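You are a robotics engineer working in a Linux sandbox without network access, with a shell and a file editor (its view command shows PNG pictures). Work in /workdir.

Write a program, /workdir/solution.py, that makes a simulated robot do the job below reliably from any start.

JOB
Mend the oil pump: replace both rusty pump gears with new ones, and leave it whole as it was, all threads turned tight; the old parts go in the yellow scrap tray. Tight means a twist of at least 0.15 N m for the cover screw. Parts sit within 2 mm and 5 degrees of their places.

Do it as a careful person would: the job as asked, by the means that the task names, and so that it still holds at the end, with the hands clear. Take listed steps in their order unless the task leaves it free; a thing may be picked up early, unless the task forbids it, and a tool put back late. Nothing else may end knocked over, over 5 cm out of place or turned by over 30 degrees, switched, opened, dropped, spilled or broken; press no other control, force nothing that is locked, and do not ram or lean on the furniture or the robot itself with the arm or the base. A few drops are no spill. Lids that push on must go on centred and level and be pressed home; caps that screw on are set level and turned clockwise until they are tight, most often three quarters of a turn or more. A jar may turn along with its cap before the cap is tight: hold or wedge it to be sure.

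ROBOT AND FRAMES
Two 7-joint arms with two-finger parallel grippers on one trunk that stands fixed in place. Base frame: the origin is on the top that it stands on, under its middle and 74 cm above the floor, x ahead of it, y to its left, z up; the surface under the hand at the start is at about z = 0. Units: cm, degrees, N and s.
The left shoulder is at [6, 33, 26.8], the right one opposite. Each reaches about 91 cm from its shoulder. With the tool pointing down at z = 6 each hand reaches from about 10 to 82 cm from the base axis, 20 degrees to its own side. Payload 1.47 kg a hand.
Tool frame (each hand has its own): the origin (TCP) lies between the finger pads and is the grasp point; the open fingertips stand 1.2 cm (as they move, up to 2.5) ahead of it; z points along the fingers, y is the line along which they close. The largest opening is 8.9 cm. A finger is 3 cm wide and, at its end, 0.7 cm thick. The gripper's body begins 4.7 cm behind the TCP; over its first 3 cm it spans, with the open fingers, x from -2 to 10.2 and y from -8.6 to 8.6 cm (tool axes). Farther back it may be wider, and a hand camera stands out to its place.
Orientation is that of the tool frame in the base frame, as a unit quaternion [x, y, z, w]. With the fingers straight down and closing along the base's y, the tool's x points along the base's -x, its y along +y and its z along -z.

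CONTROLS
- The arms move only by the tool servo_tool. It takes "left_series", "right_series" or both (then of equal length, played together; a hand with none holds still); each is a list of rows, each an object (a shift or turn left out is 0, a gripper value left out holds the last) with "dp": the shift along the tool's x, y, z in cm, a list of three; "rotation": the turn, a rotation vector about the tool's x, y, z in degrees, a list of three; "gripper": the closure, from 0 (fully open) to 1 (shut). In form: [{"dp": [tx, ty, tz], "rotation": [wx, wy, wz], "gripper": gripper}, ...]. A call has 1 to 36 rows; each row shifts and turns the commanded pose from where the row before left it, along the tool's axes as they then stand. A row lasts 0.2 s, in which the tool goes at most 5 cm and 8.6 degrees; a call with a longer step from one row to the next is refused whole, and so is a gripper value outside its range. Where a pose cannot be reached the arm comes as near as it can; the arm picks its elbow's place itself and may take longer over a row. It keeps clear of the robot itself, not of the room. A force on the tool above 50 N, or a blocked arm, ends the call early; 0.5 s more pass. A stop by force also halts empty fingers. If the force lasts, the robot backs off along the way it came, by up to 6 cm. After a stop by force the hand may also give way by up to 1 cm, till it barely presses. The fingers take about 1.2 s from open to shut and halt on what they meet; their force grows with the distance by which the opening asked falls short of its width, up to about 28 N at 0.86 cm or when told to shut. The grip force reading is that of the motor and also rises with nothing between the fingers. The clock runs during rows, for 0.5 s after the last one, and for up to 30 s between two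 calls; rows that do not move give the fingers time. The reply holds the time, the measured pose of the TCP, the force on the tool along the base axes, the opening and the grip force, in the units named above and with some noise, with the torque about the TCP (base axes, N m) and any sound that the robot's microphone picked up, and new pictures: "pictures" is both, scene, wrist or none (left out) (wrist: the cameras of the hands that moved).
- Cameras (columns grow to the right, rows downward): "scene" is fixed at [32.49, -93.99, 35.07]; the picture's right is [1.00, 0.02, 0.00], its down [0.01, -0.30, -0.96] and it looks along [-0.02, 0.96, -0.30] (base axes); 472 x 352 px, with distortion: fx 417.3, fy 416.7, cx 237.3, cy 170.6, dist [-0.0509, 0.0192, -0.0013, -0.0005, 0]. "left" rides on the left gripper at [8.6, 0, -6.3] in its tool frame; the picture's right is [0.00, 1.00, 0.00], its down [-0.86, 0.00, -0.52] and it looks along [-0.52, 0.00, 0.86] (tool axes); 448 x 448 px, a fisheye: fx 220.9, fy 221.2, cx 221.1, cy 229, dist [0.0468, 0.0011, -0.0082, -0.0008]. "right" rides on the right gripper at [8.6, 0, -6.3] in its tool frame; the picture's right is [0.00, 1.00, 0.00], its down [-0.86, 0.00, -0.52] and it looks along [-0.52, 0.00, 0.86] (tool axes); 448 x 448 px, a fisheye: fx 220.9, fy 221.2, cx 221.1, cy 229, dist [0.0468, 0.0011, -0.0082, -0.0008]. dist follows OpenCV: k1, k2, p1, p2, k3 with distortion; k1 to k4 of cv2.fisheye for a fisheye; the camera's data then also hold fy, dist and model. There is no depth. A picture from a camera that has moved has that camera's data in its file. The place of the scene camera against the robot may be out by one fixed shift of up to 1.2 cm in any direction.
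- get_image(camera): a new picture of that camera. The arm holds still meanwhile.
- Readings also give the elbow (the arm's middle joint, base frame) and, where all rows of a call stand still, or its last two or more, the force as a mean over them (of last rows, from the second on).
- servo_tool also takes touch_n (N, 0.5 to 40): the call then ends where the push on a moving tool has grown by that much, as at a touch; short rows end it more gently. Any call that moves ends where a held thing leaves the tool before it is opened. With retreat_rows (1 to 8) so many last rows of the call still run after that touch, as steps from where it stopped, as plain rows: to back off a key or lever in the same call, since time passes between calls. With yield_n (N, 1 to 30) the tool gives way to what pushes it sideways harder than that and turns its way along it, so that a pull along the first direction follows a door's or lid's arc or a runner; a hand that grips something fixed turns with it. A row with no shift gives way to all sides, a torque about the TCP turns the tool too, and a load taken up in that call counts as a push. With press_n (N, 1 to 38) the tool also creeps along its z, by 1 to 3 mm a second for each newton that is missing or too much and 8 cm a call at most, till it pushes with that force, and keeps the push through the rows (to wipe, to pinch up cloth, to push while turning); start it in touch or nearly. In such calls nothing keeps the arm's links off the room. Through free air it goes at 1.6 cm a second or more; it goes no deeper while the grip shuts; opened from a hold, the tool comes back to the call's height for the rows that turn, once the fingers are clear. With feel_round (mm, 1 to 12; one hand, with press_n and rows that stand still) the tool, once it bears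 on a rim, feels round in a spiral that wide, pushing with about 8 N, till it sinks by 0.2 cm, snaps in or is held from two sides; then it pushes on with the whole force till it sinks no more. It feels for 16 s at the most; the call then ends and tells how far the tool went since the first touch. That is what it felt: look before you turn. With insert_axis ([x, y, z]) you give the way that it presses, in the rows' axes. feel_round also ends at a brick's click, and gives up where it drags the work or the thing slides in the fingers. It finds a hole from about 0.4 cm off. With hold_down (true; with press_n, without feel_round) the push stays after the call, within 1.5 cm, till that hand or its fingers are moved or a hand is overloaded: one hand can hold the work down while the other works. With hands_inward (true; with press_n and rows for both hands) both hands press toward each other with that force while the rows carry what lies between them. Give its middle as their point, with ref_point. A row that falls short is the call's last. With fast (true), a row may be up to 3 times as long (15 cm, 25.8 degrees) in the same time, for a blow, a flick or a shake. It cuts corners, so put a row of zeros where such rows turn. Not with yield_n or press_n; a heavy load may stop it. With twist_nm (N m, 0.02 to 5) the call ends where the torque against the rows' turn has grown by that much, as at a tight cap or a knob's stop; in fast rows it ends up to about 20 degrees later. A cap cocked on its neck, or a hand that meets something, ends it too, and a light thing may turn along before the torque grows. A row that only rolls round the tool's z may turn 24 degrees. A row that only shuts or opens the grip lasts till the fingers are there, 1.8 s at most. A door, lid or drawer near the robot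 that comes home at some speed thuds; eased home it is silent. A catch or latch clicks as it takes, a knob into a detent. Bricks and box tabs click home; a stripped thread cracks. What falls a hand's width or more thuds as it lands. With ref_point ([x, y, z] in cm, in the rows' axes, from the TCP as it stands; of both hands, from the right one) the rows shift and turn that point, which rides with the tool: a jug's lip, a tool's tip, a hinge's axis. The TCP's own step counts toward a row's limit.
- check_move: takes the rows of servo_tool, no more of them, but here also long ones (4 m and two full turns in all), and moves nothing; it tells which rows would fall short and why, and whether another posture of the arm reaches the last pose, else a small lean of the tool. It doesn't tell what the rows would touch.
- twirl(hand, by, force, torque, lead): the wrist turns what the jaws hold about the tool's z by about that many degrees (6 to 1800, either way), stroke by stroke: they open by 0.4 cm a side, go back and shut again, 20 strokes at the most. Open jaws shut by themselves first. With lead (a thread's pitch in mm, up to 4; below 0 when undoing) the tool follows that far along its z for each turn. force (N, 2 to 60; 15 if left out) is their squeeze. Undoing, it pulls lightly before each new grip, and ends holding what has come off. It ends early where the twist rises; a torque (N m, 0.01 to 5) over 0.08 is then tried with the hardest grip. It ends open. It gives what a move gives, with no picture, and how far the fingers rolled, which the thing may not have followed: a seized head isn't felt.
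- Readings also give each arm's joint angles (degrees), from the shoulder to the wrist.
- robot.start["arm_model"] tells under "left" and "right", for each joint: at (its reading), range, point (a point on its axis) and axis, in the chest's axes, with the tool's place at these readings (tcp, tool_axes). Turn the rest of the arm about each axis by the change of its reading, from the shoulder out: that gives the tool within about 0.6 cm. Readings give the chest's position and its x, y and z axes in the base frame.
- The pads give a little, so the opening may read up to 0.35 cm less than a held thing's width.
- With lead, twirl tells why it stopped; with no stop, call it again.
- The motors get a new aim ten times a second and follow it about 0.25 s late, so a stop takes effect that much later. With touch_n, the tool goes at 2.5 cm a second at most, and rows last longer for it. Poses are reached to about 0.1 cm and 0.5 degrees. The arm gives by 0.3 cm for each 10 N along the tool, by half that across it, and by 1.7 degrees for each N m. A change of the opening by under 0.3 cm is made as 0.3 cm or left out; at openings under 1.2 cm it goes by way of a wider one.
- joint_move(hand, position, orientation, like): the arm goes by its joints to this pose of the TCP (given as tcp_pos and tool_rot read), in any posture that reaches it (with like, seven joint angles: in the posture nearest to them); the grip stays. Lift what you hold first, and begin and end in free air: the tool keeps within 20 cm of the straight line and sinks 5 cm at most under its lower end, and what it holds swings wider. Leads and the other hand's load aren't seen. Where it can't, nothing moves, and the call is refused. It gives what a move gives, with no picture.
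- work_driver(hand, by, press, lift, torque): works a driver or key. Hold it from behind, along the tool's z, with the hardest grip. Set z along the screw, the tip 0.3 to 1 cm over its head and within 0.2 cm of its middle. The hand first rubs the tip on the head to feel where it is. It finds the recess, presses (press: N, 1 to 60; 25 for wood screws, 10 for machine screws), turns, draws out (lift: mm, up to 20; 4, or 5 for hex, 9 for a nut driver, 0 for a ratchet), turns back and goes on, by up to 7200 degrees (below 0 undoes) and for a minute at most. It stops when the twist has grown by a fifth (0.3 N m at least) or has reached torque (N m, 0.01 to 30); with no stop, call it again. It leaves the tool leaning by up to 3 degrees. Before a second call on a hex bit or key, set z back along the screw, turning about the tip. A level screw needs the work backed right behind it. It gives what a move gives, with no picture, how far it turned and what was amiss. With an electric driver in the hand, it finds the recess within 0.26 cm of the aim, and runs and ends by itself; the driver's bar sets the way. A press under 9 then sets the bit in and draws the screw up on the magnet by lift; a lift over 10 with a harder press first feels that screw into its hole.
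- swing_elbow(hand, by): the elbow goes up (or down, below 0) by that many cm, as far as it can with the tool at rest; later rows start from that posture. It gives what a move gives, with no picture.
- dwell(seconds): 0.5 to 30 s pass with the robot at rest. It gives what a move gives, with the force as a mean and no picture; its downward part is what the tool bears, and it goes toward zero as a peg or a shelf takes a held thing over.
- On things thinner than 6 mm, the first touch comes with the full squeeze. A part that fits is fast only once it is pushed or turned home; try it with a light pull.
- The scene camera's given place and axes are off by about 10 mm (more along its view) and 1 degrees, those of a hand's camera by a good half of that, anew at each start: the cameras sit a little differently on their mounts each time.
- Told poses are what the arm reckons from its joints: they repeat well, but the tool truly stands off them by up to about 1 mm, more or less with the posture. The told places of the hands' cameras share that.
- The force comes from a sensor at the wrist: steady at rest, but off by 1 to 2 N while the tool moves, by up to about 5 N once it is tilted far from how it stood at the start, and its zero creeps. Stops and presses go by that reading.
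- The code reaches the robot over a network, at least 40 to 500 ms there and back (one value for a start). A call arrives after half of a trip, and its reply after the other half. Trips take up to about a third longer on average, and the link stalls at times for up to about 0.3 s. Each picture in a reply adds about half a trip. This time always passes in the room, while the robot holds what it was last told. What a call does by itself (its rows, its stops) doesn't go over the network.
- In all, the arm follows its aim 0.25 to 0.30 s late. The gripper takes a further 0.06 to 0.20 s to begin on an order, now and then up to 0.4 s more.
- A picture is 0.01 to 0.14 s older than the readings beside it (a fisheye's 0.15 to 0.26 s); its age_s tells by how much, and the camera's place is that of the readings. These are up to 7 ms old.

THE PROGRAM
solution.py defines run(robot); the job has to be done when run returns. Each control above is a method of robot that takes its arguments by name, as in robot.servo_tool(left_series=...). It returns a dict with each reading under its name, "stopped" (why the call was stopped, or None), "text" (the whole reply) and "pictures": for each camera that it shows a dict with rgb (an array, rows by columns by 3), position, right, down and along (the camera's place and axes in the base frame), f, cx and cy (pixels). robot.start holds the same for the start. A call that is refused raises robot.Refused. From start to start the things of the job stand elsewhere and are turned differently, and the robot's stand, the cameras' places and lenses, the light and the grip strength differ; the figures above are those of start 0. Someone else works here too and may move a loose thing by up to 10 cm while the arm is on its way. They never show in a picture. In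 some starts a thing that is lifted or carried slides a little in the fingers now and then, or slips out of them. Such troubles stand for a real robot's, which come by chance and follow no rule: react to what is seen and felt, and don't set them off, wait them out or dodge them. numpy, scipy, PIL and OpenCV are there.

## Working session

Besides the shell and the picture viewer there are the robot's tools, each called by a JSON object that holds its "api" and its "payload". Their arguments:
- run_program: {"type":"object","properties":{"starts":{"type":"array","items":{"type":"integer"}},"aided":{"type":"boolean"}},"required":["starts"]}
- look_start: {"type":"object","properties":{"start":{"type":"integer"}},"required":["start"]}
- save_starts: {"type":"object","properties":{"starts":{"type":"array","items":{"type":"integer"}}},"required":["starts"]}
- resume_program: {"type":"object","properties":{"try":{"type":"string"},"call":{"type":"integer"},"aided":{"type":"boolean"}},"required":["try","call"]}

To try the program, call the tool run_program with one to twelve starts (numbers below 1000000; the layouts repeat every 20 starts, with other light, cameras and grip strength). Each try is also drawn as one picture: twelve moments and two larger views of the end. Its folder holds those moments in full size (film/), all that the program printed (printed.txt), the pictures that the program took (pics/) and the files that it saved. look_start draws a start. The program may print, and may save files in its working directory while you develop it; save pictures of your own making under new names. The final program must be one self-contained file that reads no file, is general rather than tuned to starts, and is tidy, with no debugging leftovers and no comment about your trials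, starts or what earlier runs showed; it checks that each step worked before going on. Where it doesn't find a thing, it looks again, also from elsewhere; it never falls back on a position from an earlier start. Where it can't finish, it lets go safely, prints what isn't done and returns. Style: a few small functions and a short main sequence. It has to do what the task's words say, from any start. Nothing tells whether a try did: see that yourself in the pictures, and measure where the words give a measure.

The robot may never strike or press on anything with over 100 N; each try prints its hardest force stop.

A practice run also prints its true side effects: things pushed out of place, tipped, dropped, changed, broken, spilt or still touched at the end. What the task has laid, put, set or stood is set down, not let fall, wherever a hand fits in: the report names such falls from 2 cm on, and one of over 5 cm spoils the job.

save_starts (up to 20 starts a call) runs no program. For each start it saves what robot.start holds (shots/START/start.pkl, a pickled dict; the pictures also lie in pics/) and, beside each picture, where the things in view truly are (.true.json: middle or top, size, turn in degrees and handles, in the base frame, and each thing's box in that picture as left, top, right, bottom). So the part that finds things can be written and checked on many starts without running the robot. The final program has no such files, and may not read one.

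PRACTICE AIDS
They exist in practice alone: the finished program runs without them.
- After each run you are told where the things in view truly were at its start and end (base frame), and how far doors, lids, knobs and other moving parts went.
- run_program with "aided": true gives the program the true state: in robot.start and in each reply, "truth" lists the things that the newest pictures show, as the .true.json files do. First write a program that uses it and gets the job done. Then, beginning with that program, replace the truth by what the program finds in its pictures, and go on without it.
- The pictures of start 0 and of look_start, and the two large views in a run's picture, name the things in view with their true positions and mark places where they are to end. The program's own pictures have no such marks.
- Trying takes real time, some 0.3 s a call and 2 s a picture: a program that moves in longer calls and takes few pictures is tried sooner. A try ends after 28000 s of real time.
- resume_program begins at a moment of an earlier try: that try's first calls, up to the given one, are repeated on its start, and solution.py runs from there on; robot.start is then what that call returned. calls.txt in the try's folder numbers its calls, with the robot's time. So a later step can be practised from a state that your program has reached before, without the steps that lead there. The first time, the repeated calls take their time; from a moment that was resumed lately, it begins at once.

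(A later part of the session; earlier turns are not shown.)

```bash
cd /workdir && cat dev/tail.py dev/x3.py dev/m_key.py dev/build.sh dev/lg dev/sum; ls
```

```text
# ======== dev harness ========
import sys, pickle, time, traceback, functools, os
np.set_printoptions(precision=2, suppress=True, linewidth=200)
STATE = {}; LOG = open('log.txt', 'w'); NOW = {'t': 0, 'n': 0, 'depth': 0}
ALLT = pickle.load(open('/workdir/dev/allT.pkl', 'rb'))
def layout(robot): return int(os.getcwd().rsplit('start', 1)[1]) % 20
def fmt(a):
    if isinstance(a, tuple) and hasattr(a, '_fields'):
        if isinstance(a, Hold): return next(k for k, v in globals().items() if v is a)
        if isinstance(a, Model): return f'M({a.level:.1f},{a.cue.__name__})'
        return type(a).__name__[0] + '(' + ','.join(fmt(x) for x in a) + ')'
    if isinstance(a, (float, np.floating)): return f'{a:.2f}'
    if isinstance(a, np.ndarray): return str(a) if a.size < 8 else f'arr{a.shape}'
    if isinstance(a, (list, tuple)): return '[' + ','.join(fmt(x) for x in a) + ']' if len(a) < 5 else f'list{len(a)}'
    if isinstance(a, Hand): return a.side[0]
    if isinstance(a, (Bench, View)): return ''
    if callable(a): return getattr(a, '__name__', 'fn')
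    return str(a)
def note(*a): LOG.write(f"{NOW['t']:6.1f} #{NOW['n']:<4d}" + ' ' * NOW['depth'] + ' '.join(fmt(x) for x in a) + '\n'); LOG.flush()
def logged(f, enter=False):
    @functools.wraps(f)
    def g(*a, **k):
        if enter: note('>', f.__name__, *a); NOW['depth'] += 1; keep = NOW.get('in', ''); NOW['in'] = keep + '/' + f.__name__
        try: r = f(*a, **k)
        except Exception as e:
            if enter: NOW['depth'] -= 1; NOW['in'] = keep
            note('!', f.__name__, repr(e)); raise
        if enter: NOW['depth'] -= 1; NOW['in'] = keep; note('<', f.__name__, r)
        else: note('=', f.__name__, *a, *[f'{x}={fmt(y)}' for x, y in k.items()], '->', r)
        return r
    return g
class Spy:
    def __init__(s, robot): s.r = robot; s.start = robot.start; s.Refused = robot.Refused
    def __getattr__(s, name):
        f = getattr(s.r, name)
        def g(*a, **k):
            if NOW['t'] > globals().get('LIMIT', 1500): raise TimeoutError('dev limit')
            r = f(*a, **k); NOW['n'] += 1; NOW['t'] = r.get('time', NOW['t'])
            side = 'left' if 'left_series' in k or 'left' in (k.get('hand'), k.get('camera')) else 'right'
            opts = {x: y for x, y in k.items() if not x.endswith('series')}
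            if name == 'check_move':
                if 'short' in r['text']: note('  check', side, r['text'][:170])
            elif name == 'get_image':
                T = [t for t in r.get('truth', []) if 'centre' in t and t['name'] not in ('leaflet',) and any(w in t['name'] for w in ('pump', 'cover screw', 'key', 'scrap', 'gear board'))]
                T = [f"{t['name'].replace('pump ', '')}{t['centre']}y{t['yaw']:.0f}" + (f"T{t['tilt']}" if t['tilt'] else '') for t in T]
                new = [t for t in T if t not in NOW.setdefault('seen', set())]; NOW['seen'] |= set(T)
                note('  pic', side, *new)
            elif name != 'dwell':
                q = Rotation.from_quat(r[side + '_tool_rot']).as_matrix()
                ex = [l for l in r['text'].split('\n') if not l.startswith(('left_', 'right_', 'chest', 'time', 'left joints', 'right joints'))]
                note('  ' + name[:5], side[0], len(k.get(side + '_series', [])), opts or '', r[side + '_tcp_pos'], f'h{bearing(q[:, 1]) + 90:.1f}', 'w', r[side + '_width'], 'F', r[side + '_contact_force'], 'Tz', r[side + '_wrist_torque'][2], 'J7', r[side + '_joint angles'][6], ' / '.join(ex)[:260])
            return r
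        return g
for _n in [n for n in globals().get('QUIET', ('locate', 'calibrate', 'carve')) if n in globals()]: globals()[_n] = logged(globals()[_n])
_sb = spot_bolts
def spot_bolts(*a):
    global locate
    keep = locate; locate = getattr(keep, '__wrapped__', keep)
    try: return _sb(*a)
    finally: locate = keep
for _n in [n for n in 'take snatch set_down seat press_home refind spin_screws lift_cover fit_cover find_cover scrap_gear inspect find_gear shift_gear fit_gear find_parts hold_key stand_key lay_key take_key_anyhow find_key_hole tighten_screw return_key seated_gear count_scrap fetch_stray clear_out find_key find insert_gear free_hand'.split() if n in globals()]: globals()[_n] = logged(globals()[_n], True)
STEPS = [(s[0], globals()[s[1].__name__], *s[2:]) for s in STEPS]
for _c, _ns in ((Hand, ('lower',)), (Bench, ('choose', 'free_spot', 'use'))):
    for _n in _ns: setattr(_c, _n, logged(getattr(_c, _n)))
_run = run
_binit = Bench.__init__
def _bi(s, robot): _binit(s, robot); STATE['bench'] = s
Bench.__init__ = _bi
_hl = Hand.look
def _look(s):
    v = _hl(s); STATE.setdefault('views', []).append((NOW['n'], s.side, NOW.get('in', ''), ('View', v.picture, v.fix))); return v
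Hand.look = _look
_ts = Bench.take_stock
def _stock(s, views):
    global locate
    keep = locate; locate = getattr(keep, '__wrapped__', keep)
    try: _ts(s, views)
    finally: locate = keep
    note('STOCK', s.pump, s.tray, s.board, s.key, *s.spots)
Bench.take_stock = _stock
def dump(x):
    if isinstance(x, View): return ('View', x.picture, x.fix.copy())
    if callable(x): return None
    if isinstance(x, Bench): return {k: dump(v) for k, v in vars(x).items()}
    if isinstance(x, Hand): return {k: dump(v) for k, v in vars(x).items() if k in ('side', 'fix', 'pump', 'load', 'parked')}
    if isinstance(x, dict): return {k: dump(v) for k, v in x.items()}
    if isinstance(x, (list, tuple)): return [dump(v) for v in x]
    return x
_fh = free_hand
def free_hand(bench):
    NOW['fails'] = NOW.get('fails', 0) + (sys._getframe(1).f_code.co_name == 'persist')
    if NOW['fails'] > globals().get('FAILS', 1): raise TimeoutError('dev limit')
    _fh(bench)
def run(robot):
    try: _run(Spy(robot))
    except Exception:
        note(traceback.format_exc()); print(traceback.format_exc()[-250:] if 'dev limit' not in traceback.format_exc()[-30:] else 'LIMIT in ' + NOW.get('in', ''))
    finally: print('t', NOW['t'], 'calls', NOW['n']); pickle.dump(dump(STATE), open('state.pkl', 'wb'))
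# practice only: the key alone - let go of it on purpose during carries, and see how the driver reports a miss
RNG = np.random.default_rng()
FAILS, LIMIT, PLAN = 4, 1400, {'drops': 0}
_carry = Bench.carry
def _dropcarry(self, goal):
    hand = self.hand
    if not (PLAN['drops'] and PLAN.get('when', lambda b: True)(self)): return _carry(self, goal)
    PLAN['drops'] -= 1
    def dropping(*goals, opening=None):
        rows = hand.rows(hand.path(goals, 2.))[:36]
        k = min(len(rows) - 1, int(RNG.integers(1, 8)))
        rows[k]['gripper'] = closure(hand.read('width') + 1)
        hand.load = None
        hand.servo(rows[:k + 3]); hand.track(afresh=True); hand.trail = hand.position[:2]
        note('DROP', k, len(rows))
        raise Trouble('let go')
    hand.move = dropping
    try: _carry(self, goal)
    finally: del hand.move
Bench.carry = _dropcarry
def drop(n=1, when=lambda b: True): PLAN.update(drops=n, when=when)
def run(robot):
    bench = Bench(robot)
    persist(bench, find_parts)
    for i in (0, 1):
        drop(1, lambda b: b.hand.load.hold is BY_HANDLE)
        if not persist(bench, tighten_screw, i): return
        print('ok', persist(bench, return_key), end=' ')
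#!/bin/sh
# usage: build.sh main.py [dev]   -> solution.py
cd /workdir; cat dev/p1_base.py dev/p2_vision.py dev/p3_hand.py dev/p4_bench.py "$@" > solution.py; python3 -m py_compile solution.py && wc -l solution.py
#!/bin/sh
# usage: lg RUN PATTERN BEFORE AFTER [MAXCOUNT] : compact log excerpt (ALL=1 keeps plain moves, checks and locates)
X="= choose\|= free_spot\|= use\|^ *[0-9.]* #[0-9]* pic [a-z]*$\|None$"
[ -z "$ALL" ] && X="$X\|#[0-9]* check \|! choose\|#[0-9]* [lr] [0-9]* \[.*Tz [-0-9.]* *$\|= lower\|^ File\|^ *~\|^ *\^"
[ -n "$NL" ] && X="$X\|= locate"
sed -e 's/ stopped in row \([0-9]*\) ([a-z]* hand): \(.\{18\}\).*/ STOP\1 \2/' -e "s/{'touch_n': \([0-9]*\)}/t\1/" -e 's/ J7 [-0-9.]*//' -e 's/servo //' -e 's/  */ /g' /workdir/runs/$1/log.txt | grep -v "$X" | grep -m ${5:-1} -B $3 -A $4 -- "$2" | cut -c1-${W:-170} | sed 's/^ *[0-9.]* //'
#!/bin/sh
# usage: sum RUN : one-line outline of each start's log
for d in /workdir/runs/$1_*; do echo "== $(basename $d)"; sed -e 's/^ *[0-9.]* #\([0-9]*\) */\1 /' $d/log.txt | grep -v "! choose" | grep -E "^[0-9]+ (DROP|MISS|! (persist|${2:-tighten_screw|return_key|lift_cover|fit_cover|scrap_gear|fit_gear|spin_screws}) |> (lay_key|stand_key|snatch|shift_gear|fetch_stray)|< find )" | sed -e 's/Trouble//' -e 's/ arr(24,)//' -e 's/^\([0-9]* > [a-z_]*\).*/\1/' | cut -c1-70 | tr '\n' '|' | cut -c1-${W:-900}; echo; done
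__pycache__
dev
dev_v1
pics
runs
shots
solution.py
start0
v
```

```bash
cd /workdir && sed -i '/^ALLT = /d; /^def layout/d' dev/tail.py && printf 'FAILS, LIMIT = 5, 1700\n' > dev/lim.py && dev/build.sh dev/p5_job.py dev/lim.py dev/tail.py
```

```text
1379 solution.py
```

{"api": "run_program", "payload": {"starts": [0,1,2,17,11,18], "aided": true}}

```text
start 0: the program ran to its end; ended at 1081 s after 572 calls; force stops 0; side effects: oil pump leaflet is still touched; picture: runs/028_start0/film.png
truly, at the start (base frame, cm): new pump gear middle [19.2, 23.3, 2.6], turned 179.0 degrees; new pump gear middle [19.8, -0.7, 2.6], turned 132.0 degrees; pump cover middle [27.2, -12.0, 6.1], turned -90.0 degrees; cover screw middle [23.7, -8.9, 5.4], turned -90.0 degrees; cover screw middle [30.7, -15.1, 5.4], turned -90.0 degrees; yellow scrap tray top [28.1, -35.9, 0.4], turned -52.0 degrees; leaflet middle [58.1, -21.6, 13.3], turned -71.0 degrees; red hex key middle [24.7, 15.6, 5.7], turned -63.0 degrees; yellow scrap tray middle [28.1, -35.9, 1.5], turned -52.0 degrees; gear board middle [21.0, 13.7, 1.6], turned -63.0 degrees
truly, at the end (base frame, cm): new pump gear middle [38.0, 13.9, 2.2], turned 116.0 degrees; new pump gear middle [27.2, -10.2, 3.7], turned 127.0 degrees; pump cover middle [12.0, -10.0, 1.3], turned -45.0 degrees; cover screw middle [7.2, -10.2, 1.1], turned -175.0 degrees; cover screw middle [16.6, -9.7, 1.1], turned -152.0 degrees; rusty pump gear middle [25.9, -33.1, 3.0], turned -139.0 degrees; rusty pump gear middle [30.1, -38.6, 3.0], turned -132.0 degrees; yellow scrap tray top [28.1, -35.9, 0.4], turned -52.0 degrees; leaflet middle [68.4, -18.9, 13.3], turned -95.0 degrees; gudgeon pin middle [27.7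, -102.0, 3.8], turned -90.0 degrees; pin board middle [30.5, -102.0, 2.4], turned -90.0 degrees; connecting rod middle [36.0, -113.0, 8.0], turned -90.0 degrees; red hex key middle [24.8, 15.5, 5.7], turned -63.0 degrees
fit_gear: a part slipped out of the fingers
fit_gear: something is in the way
fit_gear: a part slipped out of the fingers
fit_gear: a part slipped out of the fingers
fit_gear: a place is out of reach
fit_gear: the fingers did not get hold of a part
LIMIT in 
t 1080.9 calls 572

start 1: the program ran to its end; ended at 782 s after 375 calls; force stops 0; side effects: none; picture: runs/028_start1/film.png
truly, at the start (base frame, cm): new pump gear middle [10.4, 17.2, 2.6], turned 26.0 degrees; new pump gear middle [35.3, 12.9, 2.6], turned -86.0 degrees; pump cover middle [22.2, 13.0, 6.1], turned -90.0 degrees; cover screw middle [18.7, 16.1, 5.4], turned -90.0 degrees; cover screw middle [25.7, 9.9, 5.4], turned -90.0 degrees; yellow scrap tray top [24.5, -14.5, 0.4], turned -98.0 degrees; red hex key middle [43.1, 31.1, 5.7], turned -93.0 degrees; leaflet middle [59.3, 16.2, 13.3], turned -87.0 degrees; gear board middle [38.9, 31.3, 1.6], turned -93.0 degrees; yellow scrap tray middle [24.5, -14.5, 1.5], turned -98.0 degrees
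truly, at the end (base frame, cm): pump cover middle [22.2, 13.0, 6.1], turned -90.0 degrees; cover screw middle [18.7, 16.1, 5.4], turned 122.0 degrees; cover screw middle [25.7, 9.9, 5.4], turned 109.0 degrees; rusty pump gear middle [25.1, -10.9, 3.0], turned -107.0 degrees; rusty pump gear middle [24.1, -17.9, 3.0], turned -87.0 degrees; connecting rod middle [31.0, -88.0, 8.0], turned -90.0 degrees; new piston middle [19.0, -90.5, 2.4], turned -66.0 degrees; gudgeon pin middle [22.7, -77.0, 3.8], turned -90.0 degrees; rod rack middle [31.0, -88.0, 5.1], turned -90.0 degrees; pin board middle [25.5, -77.0, 2.4], turned -90.0 degrees
t 781.8 calls 375

start 2: the program ran to its end; ended at 872 s after 452 calls; force stops 0; side effects: none; picture: runs/028_start2/film.png
truly, at the start (base frame, cm): new pump gear middle [18.6, 29.2, 2.6], turned -150.0 degrees; new pump gear middle [27.5, 18.7, 2.6], turned -151.0 degrees; pump cover middle [27.2, 28.0, 6.1], turned -90.0 degrees; cover screw middle [23.7, 31.1, 5.4], turned -90.0 degrees; cover screw middle [30.7, 24.9, 5.4], turned -90.0 degrees; yellow scrap tray top [20.9, -5.4, 0.4], turned -118.0 degrees; red hex key middle [25.2, 48.0, 5.7], turned -62.0 degrees; leaflet middle [50.0, 35.6, 13.3], turned -93.0 degrees; gear board middle [21.5, 46.0, 1.6], turned -62.0 degrees; yellow scrap tray middle [20.9, -5.4, 1.5], turned -118.0 degrees
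truly, at the end (base frame, cm): pump cover middle [27.2, 27.9, 6.1], turned -90.0 degrees; cover screw middle [23.7, 31.1, 5.4], turned 120.0 degrees; cover screw middle [30.7, 24.9, 5.4], turned 119.0 degrees; rusty pump gear middle [22.7, -2.4, 3.0], turned -153.0 degrees; rusty pump gear middle [19.2, -8.5, 3.0], turned -132.0 degrees; yellow scrap tray top [20.9, -5.4, 0.4], turned -118.0 degrees; connecting rod middle [36.0, -73.0, 8.0], turned -90.0 degrees; new piston middle [24.0, -75.5, 2.4], turned -66.0 degrees; rod rack middle [36.0, -73.0, 5.1], turned -90.0 degrees
scrap_gear: a part slipped out of the fingers
scrap_gear: a part slipped out of the fingers
t 871.9 calls 452

start 17: the program ran to its end; ended at 1701 s after 752 calls; force stops 0; side effects: none; picture: runs/028_start17/film.png
truly, at the start (base frame, cm): new pump gear middle [17.4, 18.6, 2.6], turned 122.0 degrees; new pump gear middle [20.0, 32.4, 2.6], turned -124.0 degrees; pump cover middle [27.2, 8.0, 6.1], turned -90.0 degrees; cover screw middle [23.7, 11.1, 5.4], turned -90.0 degrees; cover screw middle [30.7, 4.9, 5.4], turned -90.0 degrees; yellow scrap tray top [29.9, -22.0, 0.4], turned -69.0 degrees; red hex key middle [42.4, 27.0, 5.7], turned -85.0 degrees; gear board middle [38.2, 26.6, 1.6], turned -85.0 degrees; leaflet middle [62.0, -0.7, 13.3], turned -90.0 degrees; yellow scrap tray middle [29.9, -22.0, 1.5], turned -69.0 degrees
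truly, at the end (base frame, cm): pump cover middle [27.3, 7.9, 6.1], turned -90.0 degrees; cover screw middle [23.7, 11.1, 5.4], turned 119.0 degrees; cover screw middle [30.7, 4.9, 5.4], turned 103.0 degrees; rusty pump gear middle [28.7, -18.8, 3.0], turned -122.0 degrees; rusty pump gear middle [31.1, -25.3, 3.0], turned -117.0 degrees; yellow scrap tray top [29.9, -22.0, 0.4], turned -69.0 degrees; red hex key middle [28.5, 45.9, 0.9], turned 7.0 degrees; gear board middle [38.2, 26.7, 1.6], turned -85.0 degrees; connecting rod middle [36.0, -93.0, 8.0], turned -90.0 degrees; gudgeon pin middle [27.7, -82.0, 3.8], turned -90.0 degrees; new piston middle [24.0, -95.5, 2.4], turned -66.0 degrees; rod rack middle [36.0, -93.0, 5.1], turned -90.0 degrees; pin board middle [30.5, -82.0, 2.4], turned -90.0 degrees
fit_gear: a place is out of reach
tighten_screw: the arm fell short
LIMIT in 
t 1701.0 calls 752

start 11: the program ran to its end; ended at 758 s after 400 calls; force stops 0; side effects: none; picture: runs/028_start11/film.png
truly, at the start (base frame, cm): new pump gear middle [26.2, 4.9, 2.2], turned -29.0 degrees; new pump gear middle [33.5, -12.3, 2.6], turned 78.0 degrees; pump cover middle [22.2, -12.0, 6.1], turned -90.0 degrees; cover screw middle [18.7, -8.9, 5.4], turned -90.0 degrees; cover screw middle [25.7, -15.1, 5.4], turned -90.0 degrees; yellow scrap tray top [31.6, -40.9, 0.4], turned -70.0 degrees; leaflet middle [52.8, -24.5, 13.3], turned -92.0 degrees; yellow scrap tray middle [31.6, -40.9, 1.5], turned -70.0 degrees; red hex key middle [25.4, 14.2, 5.7], turned -78.0 degrees; gear board middle [21.3, 13.3, 1.6], turned -78.0 degrees
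truly, at the end (base frame, cm): new pump gear middle [22.2, -13.8, 3.7], turned -36.0 degrees; new pump gear middle [22.2, -10.2, 3.7], turned 90.0 degrees; pump cover middle [22.2, -12.0, 6.1], turned -90.0 degrees; cover screw middle [18.7, -8.9, 5.4], turned 124.0 degrees; cover screw middle [25.7, -15.1, 5.4], turned 116.0 degrees; rusty pump gear middle [30.4, -37.6, 3.0], turned -152.0 degrees; rusty pump gear middle [32.8, -44.3, 3.0], turned -147.0 degrees; gudgeon pin middle [22.7, -102.0, 3.8], turned -90.0 degrees; connecting rod middle [31.0, -113.0, 8.0], turned -90.0 degrees; pin board middle [25.5, -102.0, 2.4], turned -90.0 degrees
t 757.7 calls 400

start 18: the program ran to its end; ended at 851 s after 425 calls; force stops 0; side effects: none; picture: runs/028_start18/film.png
truly, at the start (base frame, cm): new pump gear middle [25.2, 21.6, 2.2], turned 148.0 degrees; new pump gear middle [23.3, -2.7, 2.6], turned -110.0 degrees; pump cover middle [27.2, -12.0, 6.1], turned -90.0 degrees; cover screw middle [23.7, -8.9, 5.4], turned -90.0 degrees; cover screw middle [30.7, -15.1, 5.4], turned -90.0 degrees; yellow scrap tray top [28.4, -40.0, 0.4], turned -126.0 degrees; leaflet middle [54.2, -5.5, 13.3], turned -94.0 degrees; red hex key middle [29.6, 11.3, 5.7], turned -102.0 degrees; gear board middle [25.5, 12.2, 1.6], turned -102.0 degrees; yellow scrap tray middle [28.4, -40.0, 1.5], turned -126.0 degrees
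truly, at the end (base frame, cm): new pump gear middle [27.2, -13.8, 3.7], turned 110.0 degrees; new pump gear middle [27.2, -10.2, 3.7], turned -126.0 degrees; pump cover middle [27.1, -12.0, 6.1], turned -90.0 degrees; cover screw middle [23.7, -8.9, 5.4], turned 124.0 degrees; cover screw middle [30.7, -15.1, 5.4], turned 130.0 degrees; rusty pump gear middle [30.6, -37.3, 3.0], turned -152.0 degrees; rusty pump gear middle [26.4, -42.9, 3.0], turned -147.0 degrees; yellow scrap tray top [28.4, -40.0, 0.4], turned -126.0 degrees; gudgeon pin middle [27.7, -102.0, 3.8], turned -90.0 degrees; pin board middle [30.5, -102.0, 2.4], turned -90.0 degrees; connecting rod middle [36.0, -113.0, 8.0], turned -90.0 degrees
t 851.4 calls 425
```

```bash
cd /workdir; dev/sum 028; NL=1 dev/lg 028_start0 "slipped out" 22 30 1
```

```text
== 028_start0
247 > shift_gear|256 ! fit_gear ('a part slipped out of the fingers')|266 > fetch_stray|282 > snatch|290 ! fit_gear ('something is in the way')|302 > fetch_stray|326 > snatch|368 > shift_gear|414 > shift_gear|443 ! fit_gear ('a part slipped out of the fingers')|453 > fetch_stray|493 > snatch|494 ! fit_gear ('a place is out of reach')|503 > fetch_stray|568 > snatch|572 ! fit_gear ('the fingers did not get hold of a part')|

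== 028_start1
219 > shift_gear|284 < find P([36.54  1.98],0.90,0.16,0)|

== 028_start11
241 > shift_gear|310 < find P([36.02  0.04],0.90,15.18,0)|

== 028_start17
216 > shift_gear|290 ! fit_gear ('a place is out of reach')|403 < find P([42.18  8.15],0.90,-14.53,0)|508 ! tighten_screw ('the arm fell short')|523 ! return_key ('a part would not go into its place')|577 < find P([48.93 34.85],1.38,30.08,178.50)|577 > lay_key|582 > snatch|628 < find P([28.95 41.56],1.45,-81.75,178.50)|628 > lay_key|666 < find P([44.94 43.48],0.99,89.39,85.50)|666 > stand_key|715 < find P([44.92 43.48],1.03,89.47,85.50)|715 > lay_key|752 ! tighten_screw TimeoutError('dev limit')|

== 028_start18
272 > shift_gear|334 < find P([12.42 -8.99],0.90,44.72,0)|

== 028_start2
124 ! scrap_gear ('a part slipped out of the fingers')|149 ! scrap_gear ('a part slipped out of the fingers')|233 > shift_gear|360 < find P([34.15  9.  ],0.90,-29.67,0)|

#183 > take BY_STUB P([19.76 -0.69],3.70,23.93,0) G([19.76 -0.69],6.15,165.00,0.00)
#185 r 13 t3 [19.79,-0.71,6.23] h165.1 w 2.24 F [-0.70,-0.10,0.70] Tz -0.02 STOP10 the force on the t
#187 r 7 t14 [19.82,-0.68,9.03] h165.1 w 1.20 F [-0.50,0.10,-2.00] Tz -0.01 
#187 > seat [ 27.16 -10.21] 4.80 arr(10,)
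#190 r 31 t3 [27.20,-10.20,7.36] h159.3 w 1.20 F [-0.40,0.00,-1.70] Tz -0.01 STOP28 the force on the t
#191 > press_home r 4.80
#192 r 6 t3 [27.24,-10.15,7.31] h159.3 w 2.32 F [-0.40,0.10,0.60] Tz -0.01 STOP4 the force on the t
#193 > seated_gear 0 steel
#197 pic right new gear[27.2, -10.2, 3.7]y127
#201 < seated_gear P([ 27.16 -10.21],4.80,18.65,0)
#201 > fit_gear 1
#201 > seated_gear 1 steel
#209 > insert_gear 1
#209 > find_gear 
#209 > inspect [19. 23.5]
#239 = calibrate list7 P([ 27.17 -11.96],0.08,26) -> P([ 27.25 -12.03],-0.05,26)
#247 < inspect P([19.3 23.26],3.70,-1.01,0)
#247 < find_gear P([19.3 23.26],3.70,-1.01,0)
#247 > shift_gear P([19.3 23.26],3.70,-1.01,0)
#252 > take BY_STUB_ASLANT P([19.3 23.26],3.70,-1.01,0) G([19.4 23.24],6.61,-6.24,-12)
#254 l 9 t3 [19.34,23.28,6.60] h-6.4 w 3.25 F [-0.30,0.10,0.00] Tz -0.01 
#256 l 7 t14 [19.28,23.25,9.36] h-6.3 w 0.00 F [-0.20,0.00,-0.10] Tz -0.01 STOP7 the held thing lef
#256 ! take Trouble('a part slipped out of the fingers')
#256 ! shift_gear Trouble('a part slipped out of the fingers')
#256 ! insert_gear Trouble('a part slipped out of the fingers')
#256 ! fit_gear Trouble('a part slipped out of the fingers')
#256 > free_hand 
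#258 > fit_gear 1
#258 > seated_gear 1 steel
#262 pic left new gear[19.2, 23.2, 2.6]y177 red hex key[24.8, 15.5, 5.7]y-63T2
#266 > insert_gear 1
#266 > find_gear 
#266 > fetch_stray 
#282 = carve [,,,] grey arr(71, 71, 2) arr(71, 71) -> P([19.15 23.23],3.42,153.46,0)
#282 > clear_out P([19.15 23.23],3.42,153.46,0)
#282 > snatch BY_TEETH P([19.15 23.23],3.42,153.46,0)
#283 > take BY_TEETH P([19.15 23.23],3.42,153.46,0) G([19.57 22.51],5.02,120.00,20)
#285 l 16 t3 [19.62,22.50,5.20] h119.8 w 7.20 F [-0.40,-0.10,0.70] Tz -0.03 STOP16 the force on the t
#287 l 7 t14 [19.47,22.59,8.00] h119.8 w 4.28 F [-0.40,-0.30,-2.10] Tz -0.03 
#287 > set_down [42.5 8. ] 2.24 arr(24,)
#290 l 35 t3 [42.41,7.76,11.05] h86.3 w 2.03 F [-0.10,0.00,0.10] Tz -0.01 STOP4 the held thing lef
#290 ! set_down Trouble('something is in the way')
#290 ! clear_out Trouble('something is in the way')
#290 ! fetch_stray Trouble('something is in the way')
#290 ! find_gear Trouble('something is in the way')
#290 ! insert_gear Trouble('something is in the way')
#290 ! fit_gear Trouble('something is in the way')
#290 > free_hand 
#290 > set_down [42.5 8. ] 1.00
#292 ! set_down Trouble('a part slipped out of the fingers')
#292 ! free_hand Trouble('a part slipped out of the fingers')
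#292 > free_hand 
#294 > fit_gear 1
```

View /workdir/runs/028_start0/film.png

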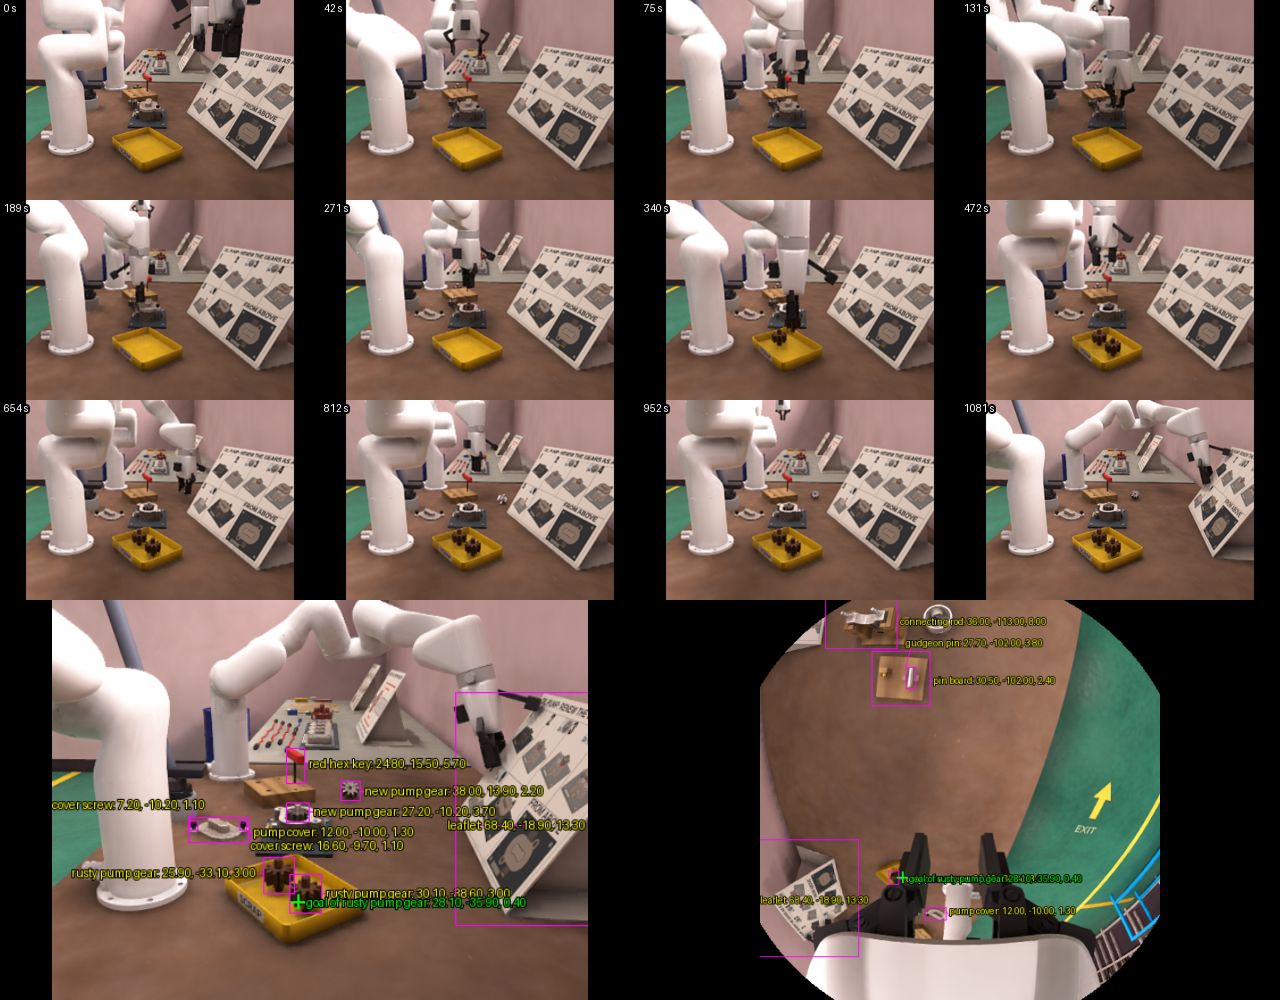

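```bash
cd /workdir && NL=1 W=200 dev/lg 028_start0 "#302 > fetch_stray" 0 130 1 | grep -v "Trouble(" 
```

```text
#302 > fetch_stray 
#326 = carve list6 grey arr(71, 71, 2) arr(71, 71) -> P([42.47 10.94],2.80,173.28,0)
#326 > clear_out P([42.47 10.94],2.80,173.28,0)
#326 > snatch BY_TEETH P([42.47 10.94],2.80,173.28,0)
#327 > take BY_TEETH P([42.47 10.94],2.80,173.28,0) G([42.47 10.94],3.75,30.00,0)
#329 l 16 t3 [42.45,10.84,3.71] h29.7 w 7.16 F [-0.10,0.20,0.10] Tz 0.00 
#331 l 7 t14 [42.39,10.86,6.55] h29.7 w 4.41 F [0.00,0.20,-1.90] Tz -0.01 
#331 > set_down [37.5 23. ] 2.24 arr(24,)
#334 l 33 t3 [37.43,22.96,3.79] h36.3 w 4.41 F [-0.10,0.30,-2.00] Tz 0.00 STOP22 the force on the t
#336 < set_down P([37.5 23. ],2.24,180.00,0)
#336 > inspect [37.5 23. ]
#340 pic left new gear[37.7, 23.1, 2.1]y173T90
#368 < inspect P([37.84 24.12],2.08,82.73,90)
#368 < find_gear P([37.84 24.12],2.08,82.73,90)
#368 > shift_gear P([37.84 24.12],2.08,82.73,90)
#373 > take BY_STUB_ASLANT P([37.84 24.12],2.08,82.73,90) G([38.05 25.81],3.93,82.73,0)
#375 l 10 t3 [38.02,25.85,3.94] h82.6 w 3.19 F [0.00,0.00,0.10] Tz -0.01 
#377 l 7 t14 [38.05,25.80,6.70] h82.6 w 1.16 F [0.00,0.10,-1.90] Tz -0.01 
#377 > set_down [41.5 7.5] 3.00
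#380 l 25 t3 [41.55,7.56,5.41] h60.0 w 1.16 F [0.10,-0.60,-0.20] Tz 0.05 STOP20 the force on the t
#382 < set_down P([41.5 7.5],3.00,60.00,0)
#382 > find_gear 
#382 > inspect [41.5 7.5]
#386 pic left new gear[41.2, 7.0, 2.2]y123T46
#414 < inspect P([41.62 7.44],3.00,64.98,46)
#414 < find_gear P([41.62 7.44],3.00,64.98,46)
#414 > shift_gear P([41.62 7.44],3.00,64.98,46)
#419 > take BY_STUB_ASLANT P([41.62 7.44],3.00,64.98,46) G([42.41 9.13],5.49,64.98,-10)
#421 l 10 t3 [42.27,9.08,5.47] h64.8 w 3.19 F [-0.30,0.20,0.20] Tz -0.01 
#423 l 7 t14 [42.28,9.14,8.25] h64.9 w 1.16 F [-0.10,0.10,-1.80] Tz -0.01 
#423 > set_down [39. 19.5] 3.70
#426 l 24 t3 [38.75,18.98,6.71] h75.3 w 1.16 F [0.00,-0.60,-2.00] Tz 0.01 STOP18 the force on the t
#428 < set_down P([39. 19.5],3.70,75.00,0)
#428 > find_gear 
#428 > inspect [39. 19.5]
#432 pic left new gear[39.0, 19.6, 2.6]y128
#436 < inspect P([39.03 19.55],3.70,19.45,0)
#436 < find_gear P([39.03 19.55],3.70,19.45,0)
#437 > take BY_STUB P([39.03 19.55],3.70,19.45,0) G([39.03 19.55],6.15,330.00,0.00)
#439 l 13 t3 [38.97,19.51,6.22] h-30.0 w 2.24 F [-0.10,0.00,0.40] Tz -0.02 STOP10 the force on the t
#441 l 7 t14 [38.94,19.58,9.00] h-30.0 w 1.16 F [-0.30,-0.40,-2.10] Tz -0.02 
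#441 > seat [ 27.25 -13.78] 4.80 arr(10,)
#443 l 21 [36.21,11.75,13.76] h-45.5 w 0.00 F [-0.10,-0.40,0.00] Tz -0.01 STOP8 the held thing lef
#443 > free_hand 
#445 > fit_gear 1
#445 > seated_gear 1 steel
#449 pic left new gear[38.0, 13.9, 2.2]y116T45
#453 > insert_gear 1
#453 > find_gear 
#453 > fetch_stray 
#477 = carve list6 grey arr(71, 71, 2) arr(71, 71) -> P([47.77 -1.67],5.69,-176.59,0)
#493 = carve [,,,] grey arr(71, 71, 2) arr(71, 71) -> P([48.06 -2.4 ],4.64,-151.88,0)
#493 > clear_out P([48.06 -2.4 ],4.64,-151.88,0)
#493 > snatch BY_TEETH P([48.06 -2.4 ],4.64,-151.88,0)
#494 > free_hand 
#495 > fit_gear 1
#495 > seated_gear 1 steel
#503 > insert_gear 1
#503 > find_gear 
#503 > fetch_stray 
#527 = carve list6 grey arr(71, 71, 2) arr(71, 71) -> P([48.51 -1.28],4.64,-165.58,0)
#547 = carve list5 grey arr(71, 71, 2) arr(71, 71) -> P([57.87 -0.42],2.60,103.21,0)
#567 = carve list5 grey arr(71, 71, 2) arr(71, 71) -> P([67.9 0.42],4.60,81.14,0)
#568 > clear_out P([67.9 0.42],4.60,81.14,0)
#568 > snatch BY_TEETH P([67.9 0.42],4.60,81.14,0)
#569 > take BY_TEETH P([67.9 0.42],4.60,81.14,0) G([67.17 0.84],5.40,330.00,20)
#571 l 15 t3 [67.33,1.02,14.09] h-29.8 w 7.16 F [-0.20,0.40,0.70] Tz -0.02 STOP1 the force on the t
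#572 Traceback (most recent call last):
try: _run(Spy(robot))
if not persist(bench, *step):
free_hand(bench)
if NOW['fails'] > globals().get('FAILS', 1): raise TimeoutError('dev limit')
TimeoutError: dev limit
```

```bash
cd /workdir && NL=1 W=220 dev/lg 028_start17 "tighten_screw Trouble('the arm fell" 16 22 1 | grep -v "! [a-z_]* Trouble(" ; echo ......; NL=1 W=200 dev/lg 028_start17 "#628 < find " 0 60 1; echo; ALL=1 W=250 dev/lg 028_start17 "place is out of reach" 12 3 1
```

```text
#478 l 7 t14 [30.76,4.95,17.04] h153.1 w 1.80 F [-0.80,-0.70,0.30] Tz 0.14 STOP5 the force on the t
#481 l 14 t3 [30.59,4.99,18.62] h-8.9 w 1.80 F [0.20,-0.80,0.70] Tz -0.01 STOP3 the force on the t
#483 work_ l 0 {'hand': 'left', 'by': 2200, 'press': 10, 'lift': 5, 'torque': 0.35} [30.49,4.91,18.60] h154.3 w 1.80 F [-0.10,-0.90,1.00] Tz -0.01 turned: -1.0 / stopped: the bit has found no recess
#484 l 7 t14 [30.51,4.94,21.40] h154.5 w 1.80 F [0.20,-0.90,-0.20] Tz -0.01 
#487 l 14 t3 [31.20,4.96,18.59] h-8.6 w 1.80 F [0.20,-0.90,0.60] Tz -0.01 STOP3 the force on the t
#489 work_ l 0 {'hand': 'left', 'by': 2200, 'press': 10, 'lift': 5, 'torque': 0.35} [31.57,4.86,16.92] h185.5 w 1.80 F [0.20,-0.90,-0.70] Tz -0.01 turned: 144.0 / stopped: the bit has slid off the head
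#490 l 7 t14 [31.55,4.84,19.69] h185.5 w 1.80 F [0.20,-1.00,-0.60] Tz 0.00 
#493 l 14 t3 [30.86,5.26,18.57] h-8.5 w 1.80 F [0.10,-1.10,0.20] Tz -0.01 STOP3 the force on the t
#495 work_ l 0 {'hand': 'left', 'by': 2200, 'press': 10, 'lift': 5, 'torque': 0.35} [30.84,5.56,18.33] h186.5 w 1.80 F [0.30,-1.00,-0.40] Tz 0.00 turned: 267.0
#496 l 7 t14 [30.78,5.61,21.16] h186.5 w 1.80 F [0.30,-1.00,-0.60] Tz -0.01 
#499 l 14 t3 [30.88,4.76,18.50] h-8.4 w 1.80 F [0.50,-0.90,0.90] Tz 0.00 STOP3 the force on the t
#501 work_ l 0 {'hand': 'left', 'by': 2200, 'press': 10, 'lift': 5, 'torque': 0.35} [30.70,5.01,18.24] h168.1 w 1.84 F [0.40,-0.90,-0.40] Tz 0.00 turned: 92.0
#502 l 7 t14 [30.68,5.02,21.03] h168.1 w 1.84 F [0.20,-0.90,-0.40] Tz -0.01 
#505 l 14 t3 [30.21,5.02,17.60] h-8.6 w 1.84 F [0.20,-1.20,0.60] Tz 0.01 STOP11 the force on the t
#507 work_ l 0 {'hand': 'left', 'by': 2200, 'press': 10, 'lift': 5, 'torque': 0.35} [30.05,5.03,17.63] h151.6 w 1.84 F [-0.80,0.90,5.40] Tz 0.00 turned: 0.0 / stopped: the arm has no room here
#508 l 7 t14 [30.08,4.82,18.58] h151.6 w 1.84 F [0.20,-1.30,-0.20] Tz -0.02 left hand out of reach, approached as far as the arm can: row 6 (row 6: joint 1, 7 at its end (1 is at the shoulder); short by 0.9 cm and
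#508 > free_hand 
#508 > return_key 
#508 > hold_key 
#508 > seat [42.44 27.1 ] 11.00 [5.02,185.02]
#511 l 32 t3 [42.41,27.67,15.08] h-85.4 w 1.84 F [-0.10,-1.30,0.90] Tz 0.00 STOP4 the force on the t
#512 l 2 {'press_n': 6, 'feel_round': 5, 'insert_axis': [-0.0006768003380599723, -0.00073622975612079, 0.9999994999533993]} [42.07,28.02,14.95] h-85.4 w 1.80 F [0.10,-3.10,6.40] Tz 0.00 the left tool went since th
#513 l 7 t14 [41.88,28.08,17.40] h-85.1 w 1.80 F [0.20,-1.00,-0.40] Tz 0.00 
#516 l 32 t3 [42.24,27.80,14.97] h-84.9 w 1.80 F [-0.20,-1.10,1.00] Tz 0.00 STOP4 the force on the t
#517 l 2 {'press_n': 6, 'feel_round': 5, 'insert_axis': [0.0029500925793595274, -0.002700443978395509, 0.9999920022460647]} [41.85,28.02,14.83] h-85.1 w 1.80 F [-0.30,-3.00,6.10] Tz -0.01 the left tool went since 
#518 l 7 t14 [41.68,28.10,17.26] h-84.8 w 1.80 F [0.20,-1.10,-0.30] Tz -0.01 
#521 l 32 t3 [42.24,27.68,14.81] h-84.8 w 1.80 F [-0.20,-1.00,1.20] Tz 0.00 STOP4 the force on the t
#522 l 2 {'press_n': 6, 'feel_round': 5, 'insert_axis': [0.0036283743748110726, -0.001962905956315815, 0.9999914909135992]} [41.85,27.97,14.73] h-84.9 w 1.80 F [-0.10,-3.30,6.50] Tz -0.01 the left tool went since 
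#523 l 7 t14 [41.71,28.10,17.20] h-84.9 w 1.80 F [0.30,-1.10,-0.30] Tz -0.01 
#523 > set_down [42. 47.] 1.00
#526 l 34 t3 [41.55,47.62,11.54] h-60.0 w 1.80 F [0.00,-1.40,0.80] Tz 0.00 STOP10 the force on the t
#528 < set_down P([42. 47.],1.00,30.00,0)
#529 > tighten_screw 0
#529 > hold_key 
#529 > find_key 
#529 > find make_out_key the key
......
#628 < find P([28.95 41.56],1.45,-81.75,178.50)
#628 > lay_key P([28.95 41.56],1.45,-81.75,178.50)
#632 > take_key_anyhow P([28.95 41.56],1.45,-81.75,178.50)
#633 > take BY_BOTH_ENDS P([28.95 41.56],1.45,-81.75,178.50) G([28.9 41.92],2.93,-81.75,55)
#635 l 11 t3 [28.84,41.87,2.90] h-81.8 w 8.89 F [0.10,-1.00,-0.10] Tz 0.10 
#637 l 7 t14 [28.80,41.82,5.68] h-81.8 w 7.60 F [0.20,-1.00,-0.60] Tz 0.10 
#637 < take_key_anyhow -20.00
#637 > set_down [44.97 43.16] 0.90 [108.89 88.89 128.89] -20.00
#640 l 34 t3 [44.91,44.66,2.07] h88.7 w 7.60 F [-0.40,-1.50,0.70] Tz 0.01 STOP32 the force on the t
#642 < set_down P([44.97 43.16],0.90,88.89,0)
#642 > find make_out_key the key
#646 pic left red hex key[45.1, 47.6, 0.9]y-1T90
#666 = carve list6 red arr(71, 71, 2) arr(71, 71) -> P([44.94 43.48],0.69,179.39,0)
#666 < find P([44.94 43.48],0.99,89.39,85.50)
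#666 > stand_key P([44.94 43.48],0.99,89.39,85.50)
#666 > find_key_hole 
#666 > refind M(3.2,wood) P([38.15 26.85],4.93,0.91) 24
#670 < refind P([38.25 26.79],4.89,0.91)
#681 < find_key_hole P([42.4 27.18],4.89,0.91)
#690 ! stand_key Trouble('the arm fell short')
#690 > free_hand 
#691 > find make_out_key the key
#715 = carve list6 red arr(71, 71, 2) arr(71, 71) -> P([44.92 43.48],0.73,179.47,0)
#715 < find P([44.92 43.48],1.03,89.47,85.50)
#715 > lay_key P([44.92 43.48],1.03,89.47,85.50)
#719 > take_key_anyhow P([44.92 43.48],1.03,89.47,85.50)
#720 > take BY_BOTH_ENDS P([44.92 43.48],1.03,89.47,85.50) G([44.91 42.48],2.18,89.47,0)
#722 l 11 t3 [44.88,42.41,2.13] h89.4 w 8.71 F [0.10,-0.90,0.40] Tz 0.01 
#724 l 7 t14 [44.93,42.45,5.00] h89.4 w 7.60 F [-0.10,-1.10,-0.50] Tz 0.00 
#724 < take_key_anyhow 4.50
#724 > set_down [28.91 41.85] 0.90 [118.14 98.14 138.14] 4.50
#727 l 34 t3 [29.10,40.65,2.11] h98.2 w 7.60 F [-0.30,-1.40,0.10] Tz 0.00 STOP32 the force on the t
#729 < set_down P([28.91 41.85],0.90,98.14,0)
#729 > find make_out_key the key
#733 pic left red hex key[28.5, 45.9, 0.9]y7T90
#752 ! find TimeoutError('dev limit')
#752 ! find_key TimeoutError('dev limit')
#752 ! hold_key TimeoutError('dev limit')
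#752 ! tighten_screw TimeoutError('dev limit')
#752 Traceback (most recent call last):
try: _run(Spy(robot))
if not persist(bench, *step):
step(bench, *arguments)
try: r = f(*a, **k)
hold_key(bench)
try: r = f(*a, **k)
try: r = f(*a, **k)
key = find(bench, make_out_key, 'the key')
try: r = f(*a, **k)
for part in search(bench, finder, outward_from(bench.carrier.trail if xy is None else xy)):
views = bench.look_round(xy, 22 if finder is make_out_key else 16)
views.append(self.look_at(xy + .7 * z * unit(side), z, side + np.arange(-90, 91, 30), 8.6))
return self.look()
view = self.hand.look()
v = _hl(s); STATE.setdefault('views', []).append((NOW['n'], s.side, NOW.get('in', ''), ('View', v.picture, v.fix))); return v
return View(self.robot.get_image(camera=self.side)['pictures'][self.side], self.fix)
if NOW['t'] > globals().get('LIMIT', 1500): raise TimeoutError('dev limit')
TimeoutError: dev limit


#279 check left left hand would fall short: row 10 (row 10: the arm would meet the robot's body; short by 3.5 cm and 0.0 degrees; another posture of the arm reaches the last pose)
#280 check left left hand would fall short: row 12 (row 12: the arm would meet the robot's body; short by 3.5 cm and 0.0 degrees; another posture of the arm reaches the last pose)
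#281 check left left hand would fall short: row 14 (row 14: the arm would meet the robot's body; short by 3.4 cm and 0.0 degrees; another posture of the arm reaches the last pose)
#282 check left left hand would fall short: row 16 (row 16: the arm would meet the robot's body; short by 3.1 cm and 0.0 degrees; another posture of the arm reaches the last pose)
#283 check left left hand would fall short: row 17 (row 17: the arm would meet the robot's body; short by 3.1 cm and 0.0 degrees; another posture of the arm reaches the last pose)
#284 check left left hand would fall short: row 1, 2, 3 (row 1: joint 1, 7 at its end (1 is at the shoulder); short by 2.5 cm and 8.0 degrees; another posture of the arm reaches the last
#285 check left left hand would fall short: row 19 (row 19: the arm would meet the robot's body; short by 3.1 cm and 0.0 degrees; another posture of the arm reaches the last pose)
#286 check left left hand would fall short: row 21 (row 21: the arm would meet the robot's body; short by 3.1 cm and 0.0 degrees; another posture of the arm reaches the last pose)
#287 check left left hand would fall short: row 23 (row 23: the arm would meet the robot's body; short by 3.1 cm and 0.0 degrees; another posture of the arm reaches the last pose)
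#288 check left left hand would fall short: row 25 (row 25: the arm would meet the robot's body; short by 3.1 cm and 0.0 degrees; another posture of the arm reaches the last pose)
#289 check left left hand would fall short: row 27 (row 27: the arm would meet the robot's body; short by 3.1 cm and 0.0 degrees; another posture of the arm reaches the last pose)
#290 check left left hand would fall short: row 29 (row 29: the arm would meet the robot's body; short by 3.1 cm and 0.0 degrees; another posture of the arm reaches the last pose)
#290 ! choose Trouble('a place is out of reach')
#290 ! insert_gear Trouble('a place is out of reach')
#290 ! fit_gear Trouble('a place is out of reach')
#290 > free_hand 
```

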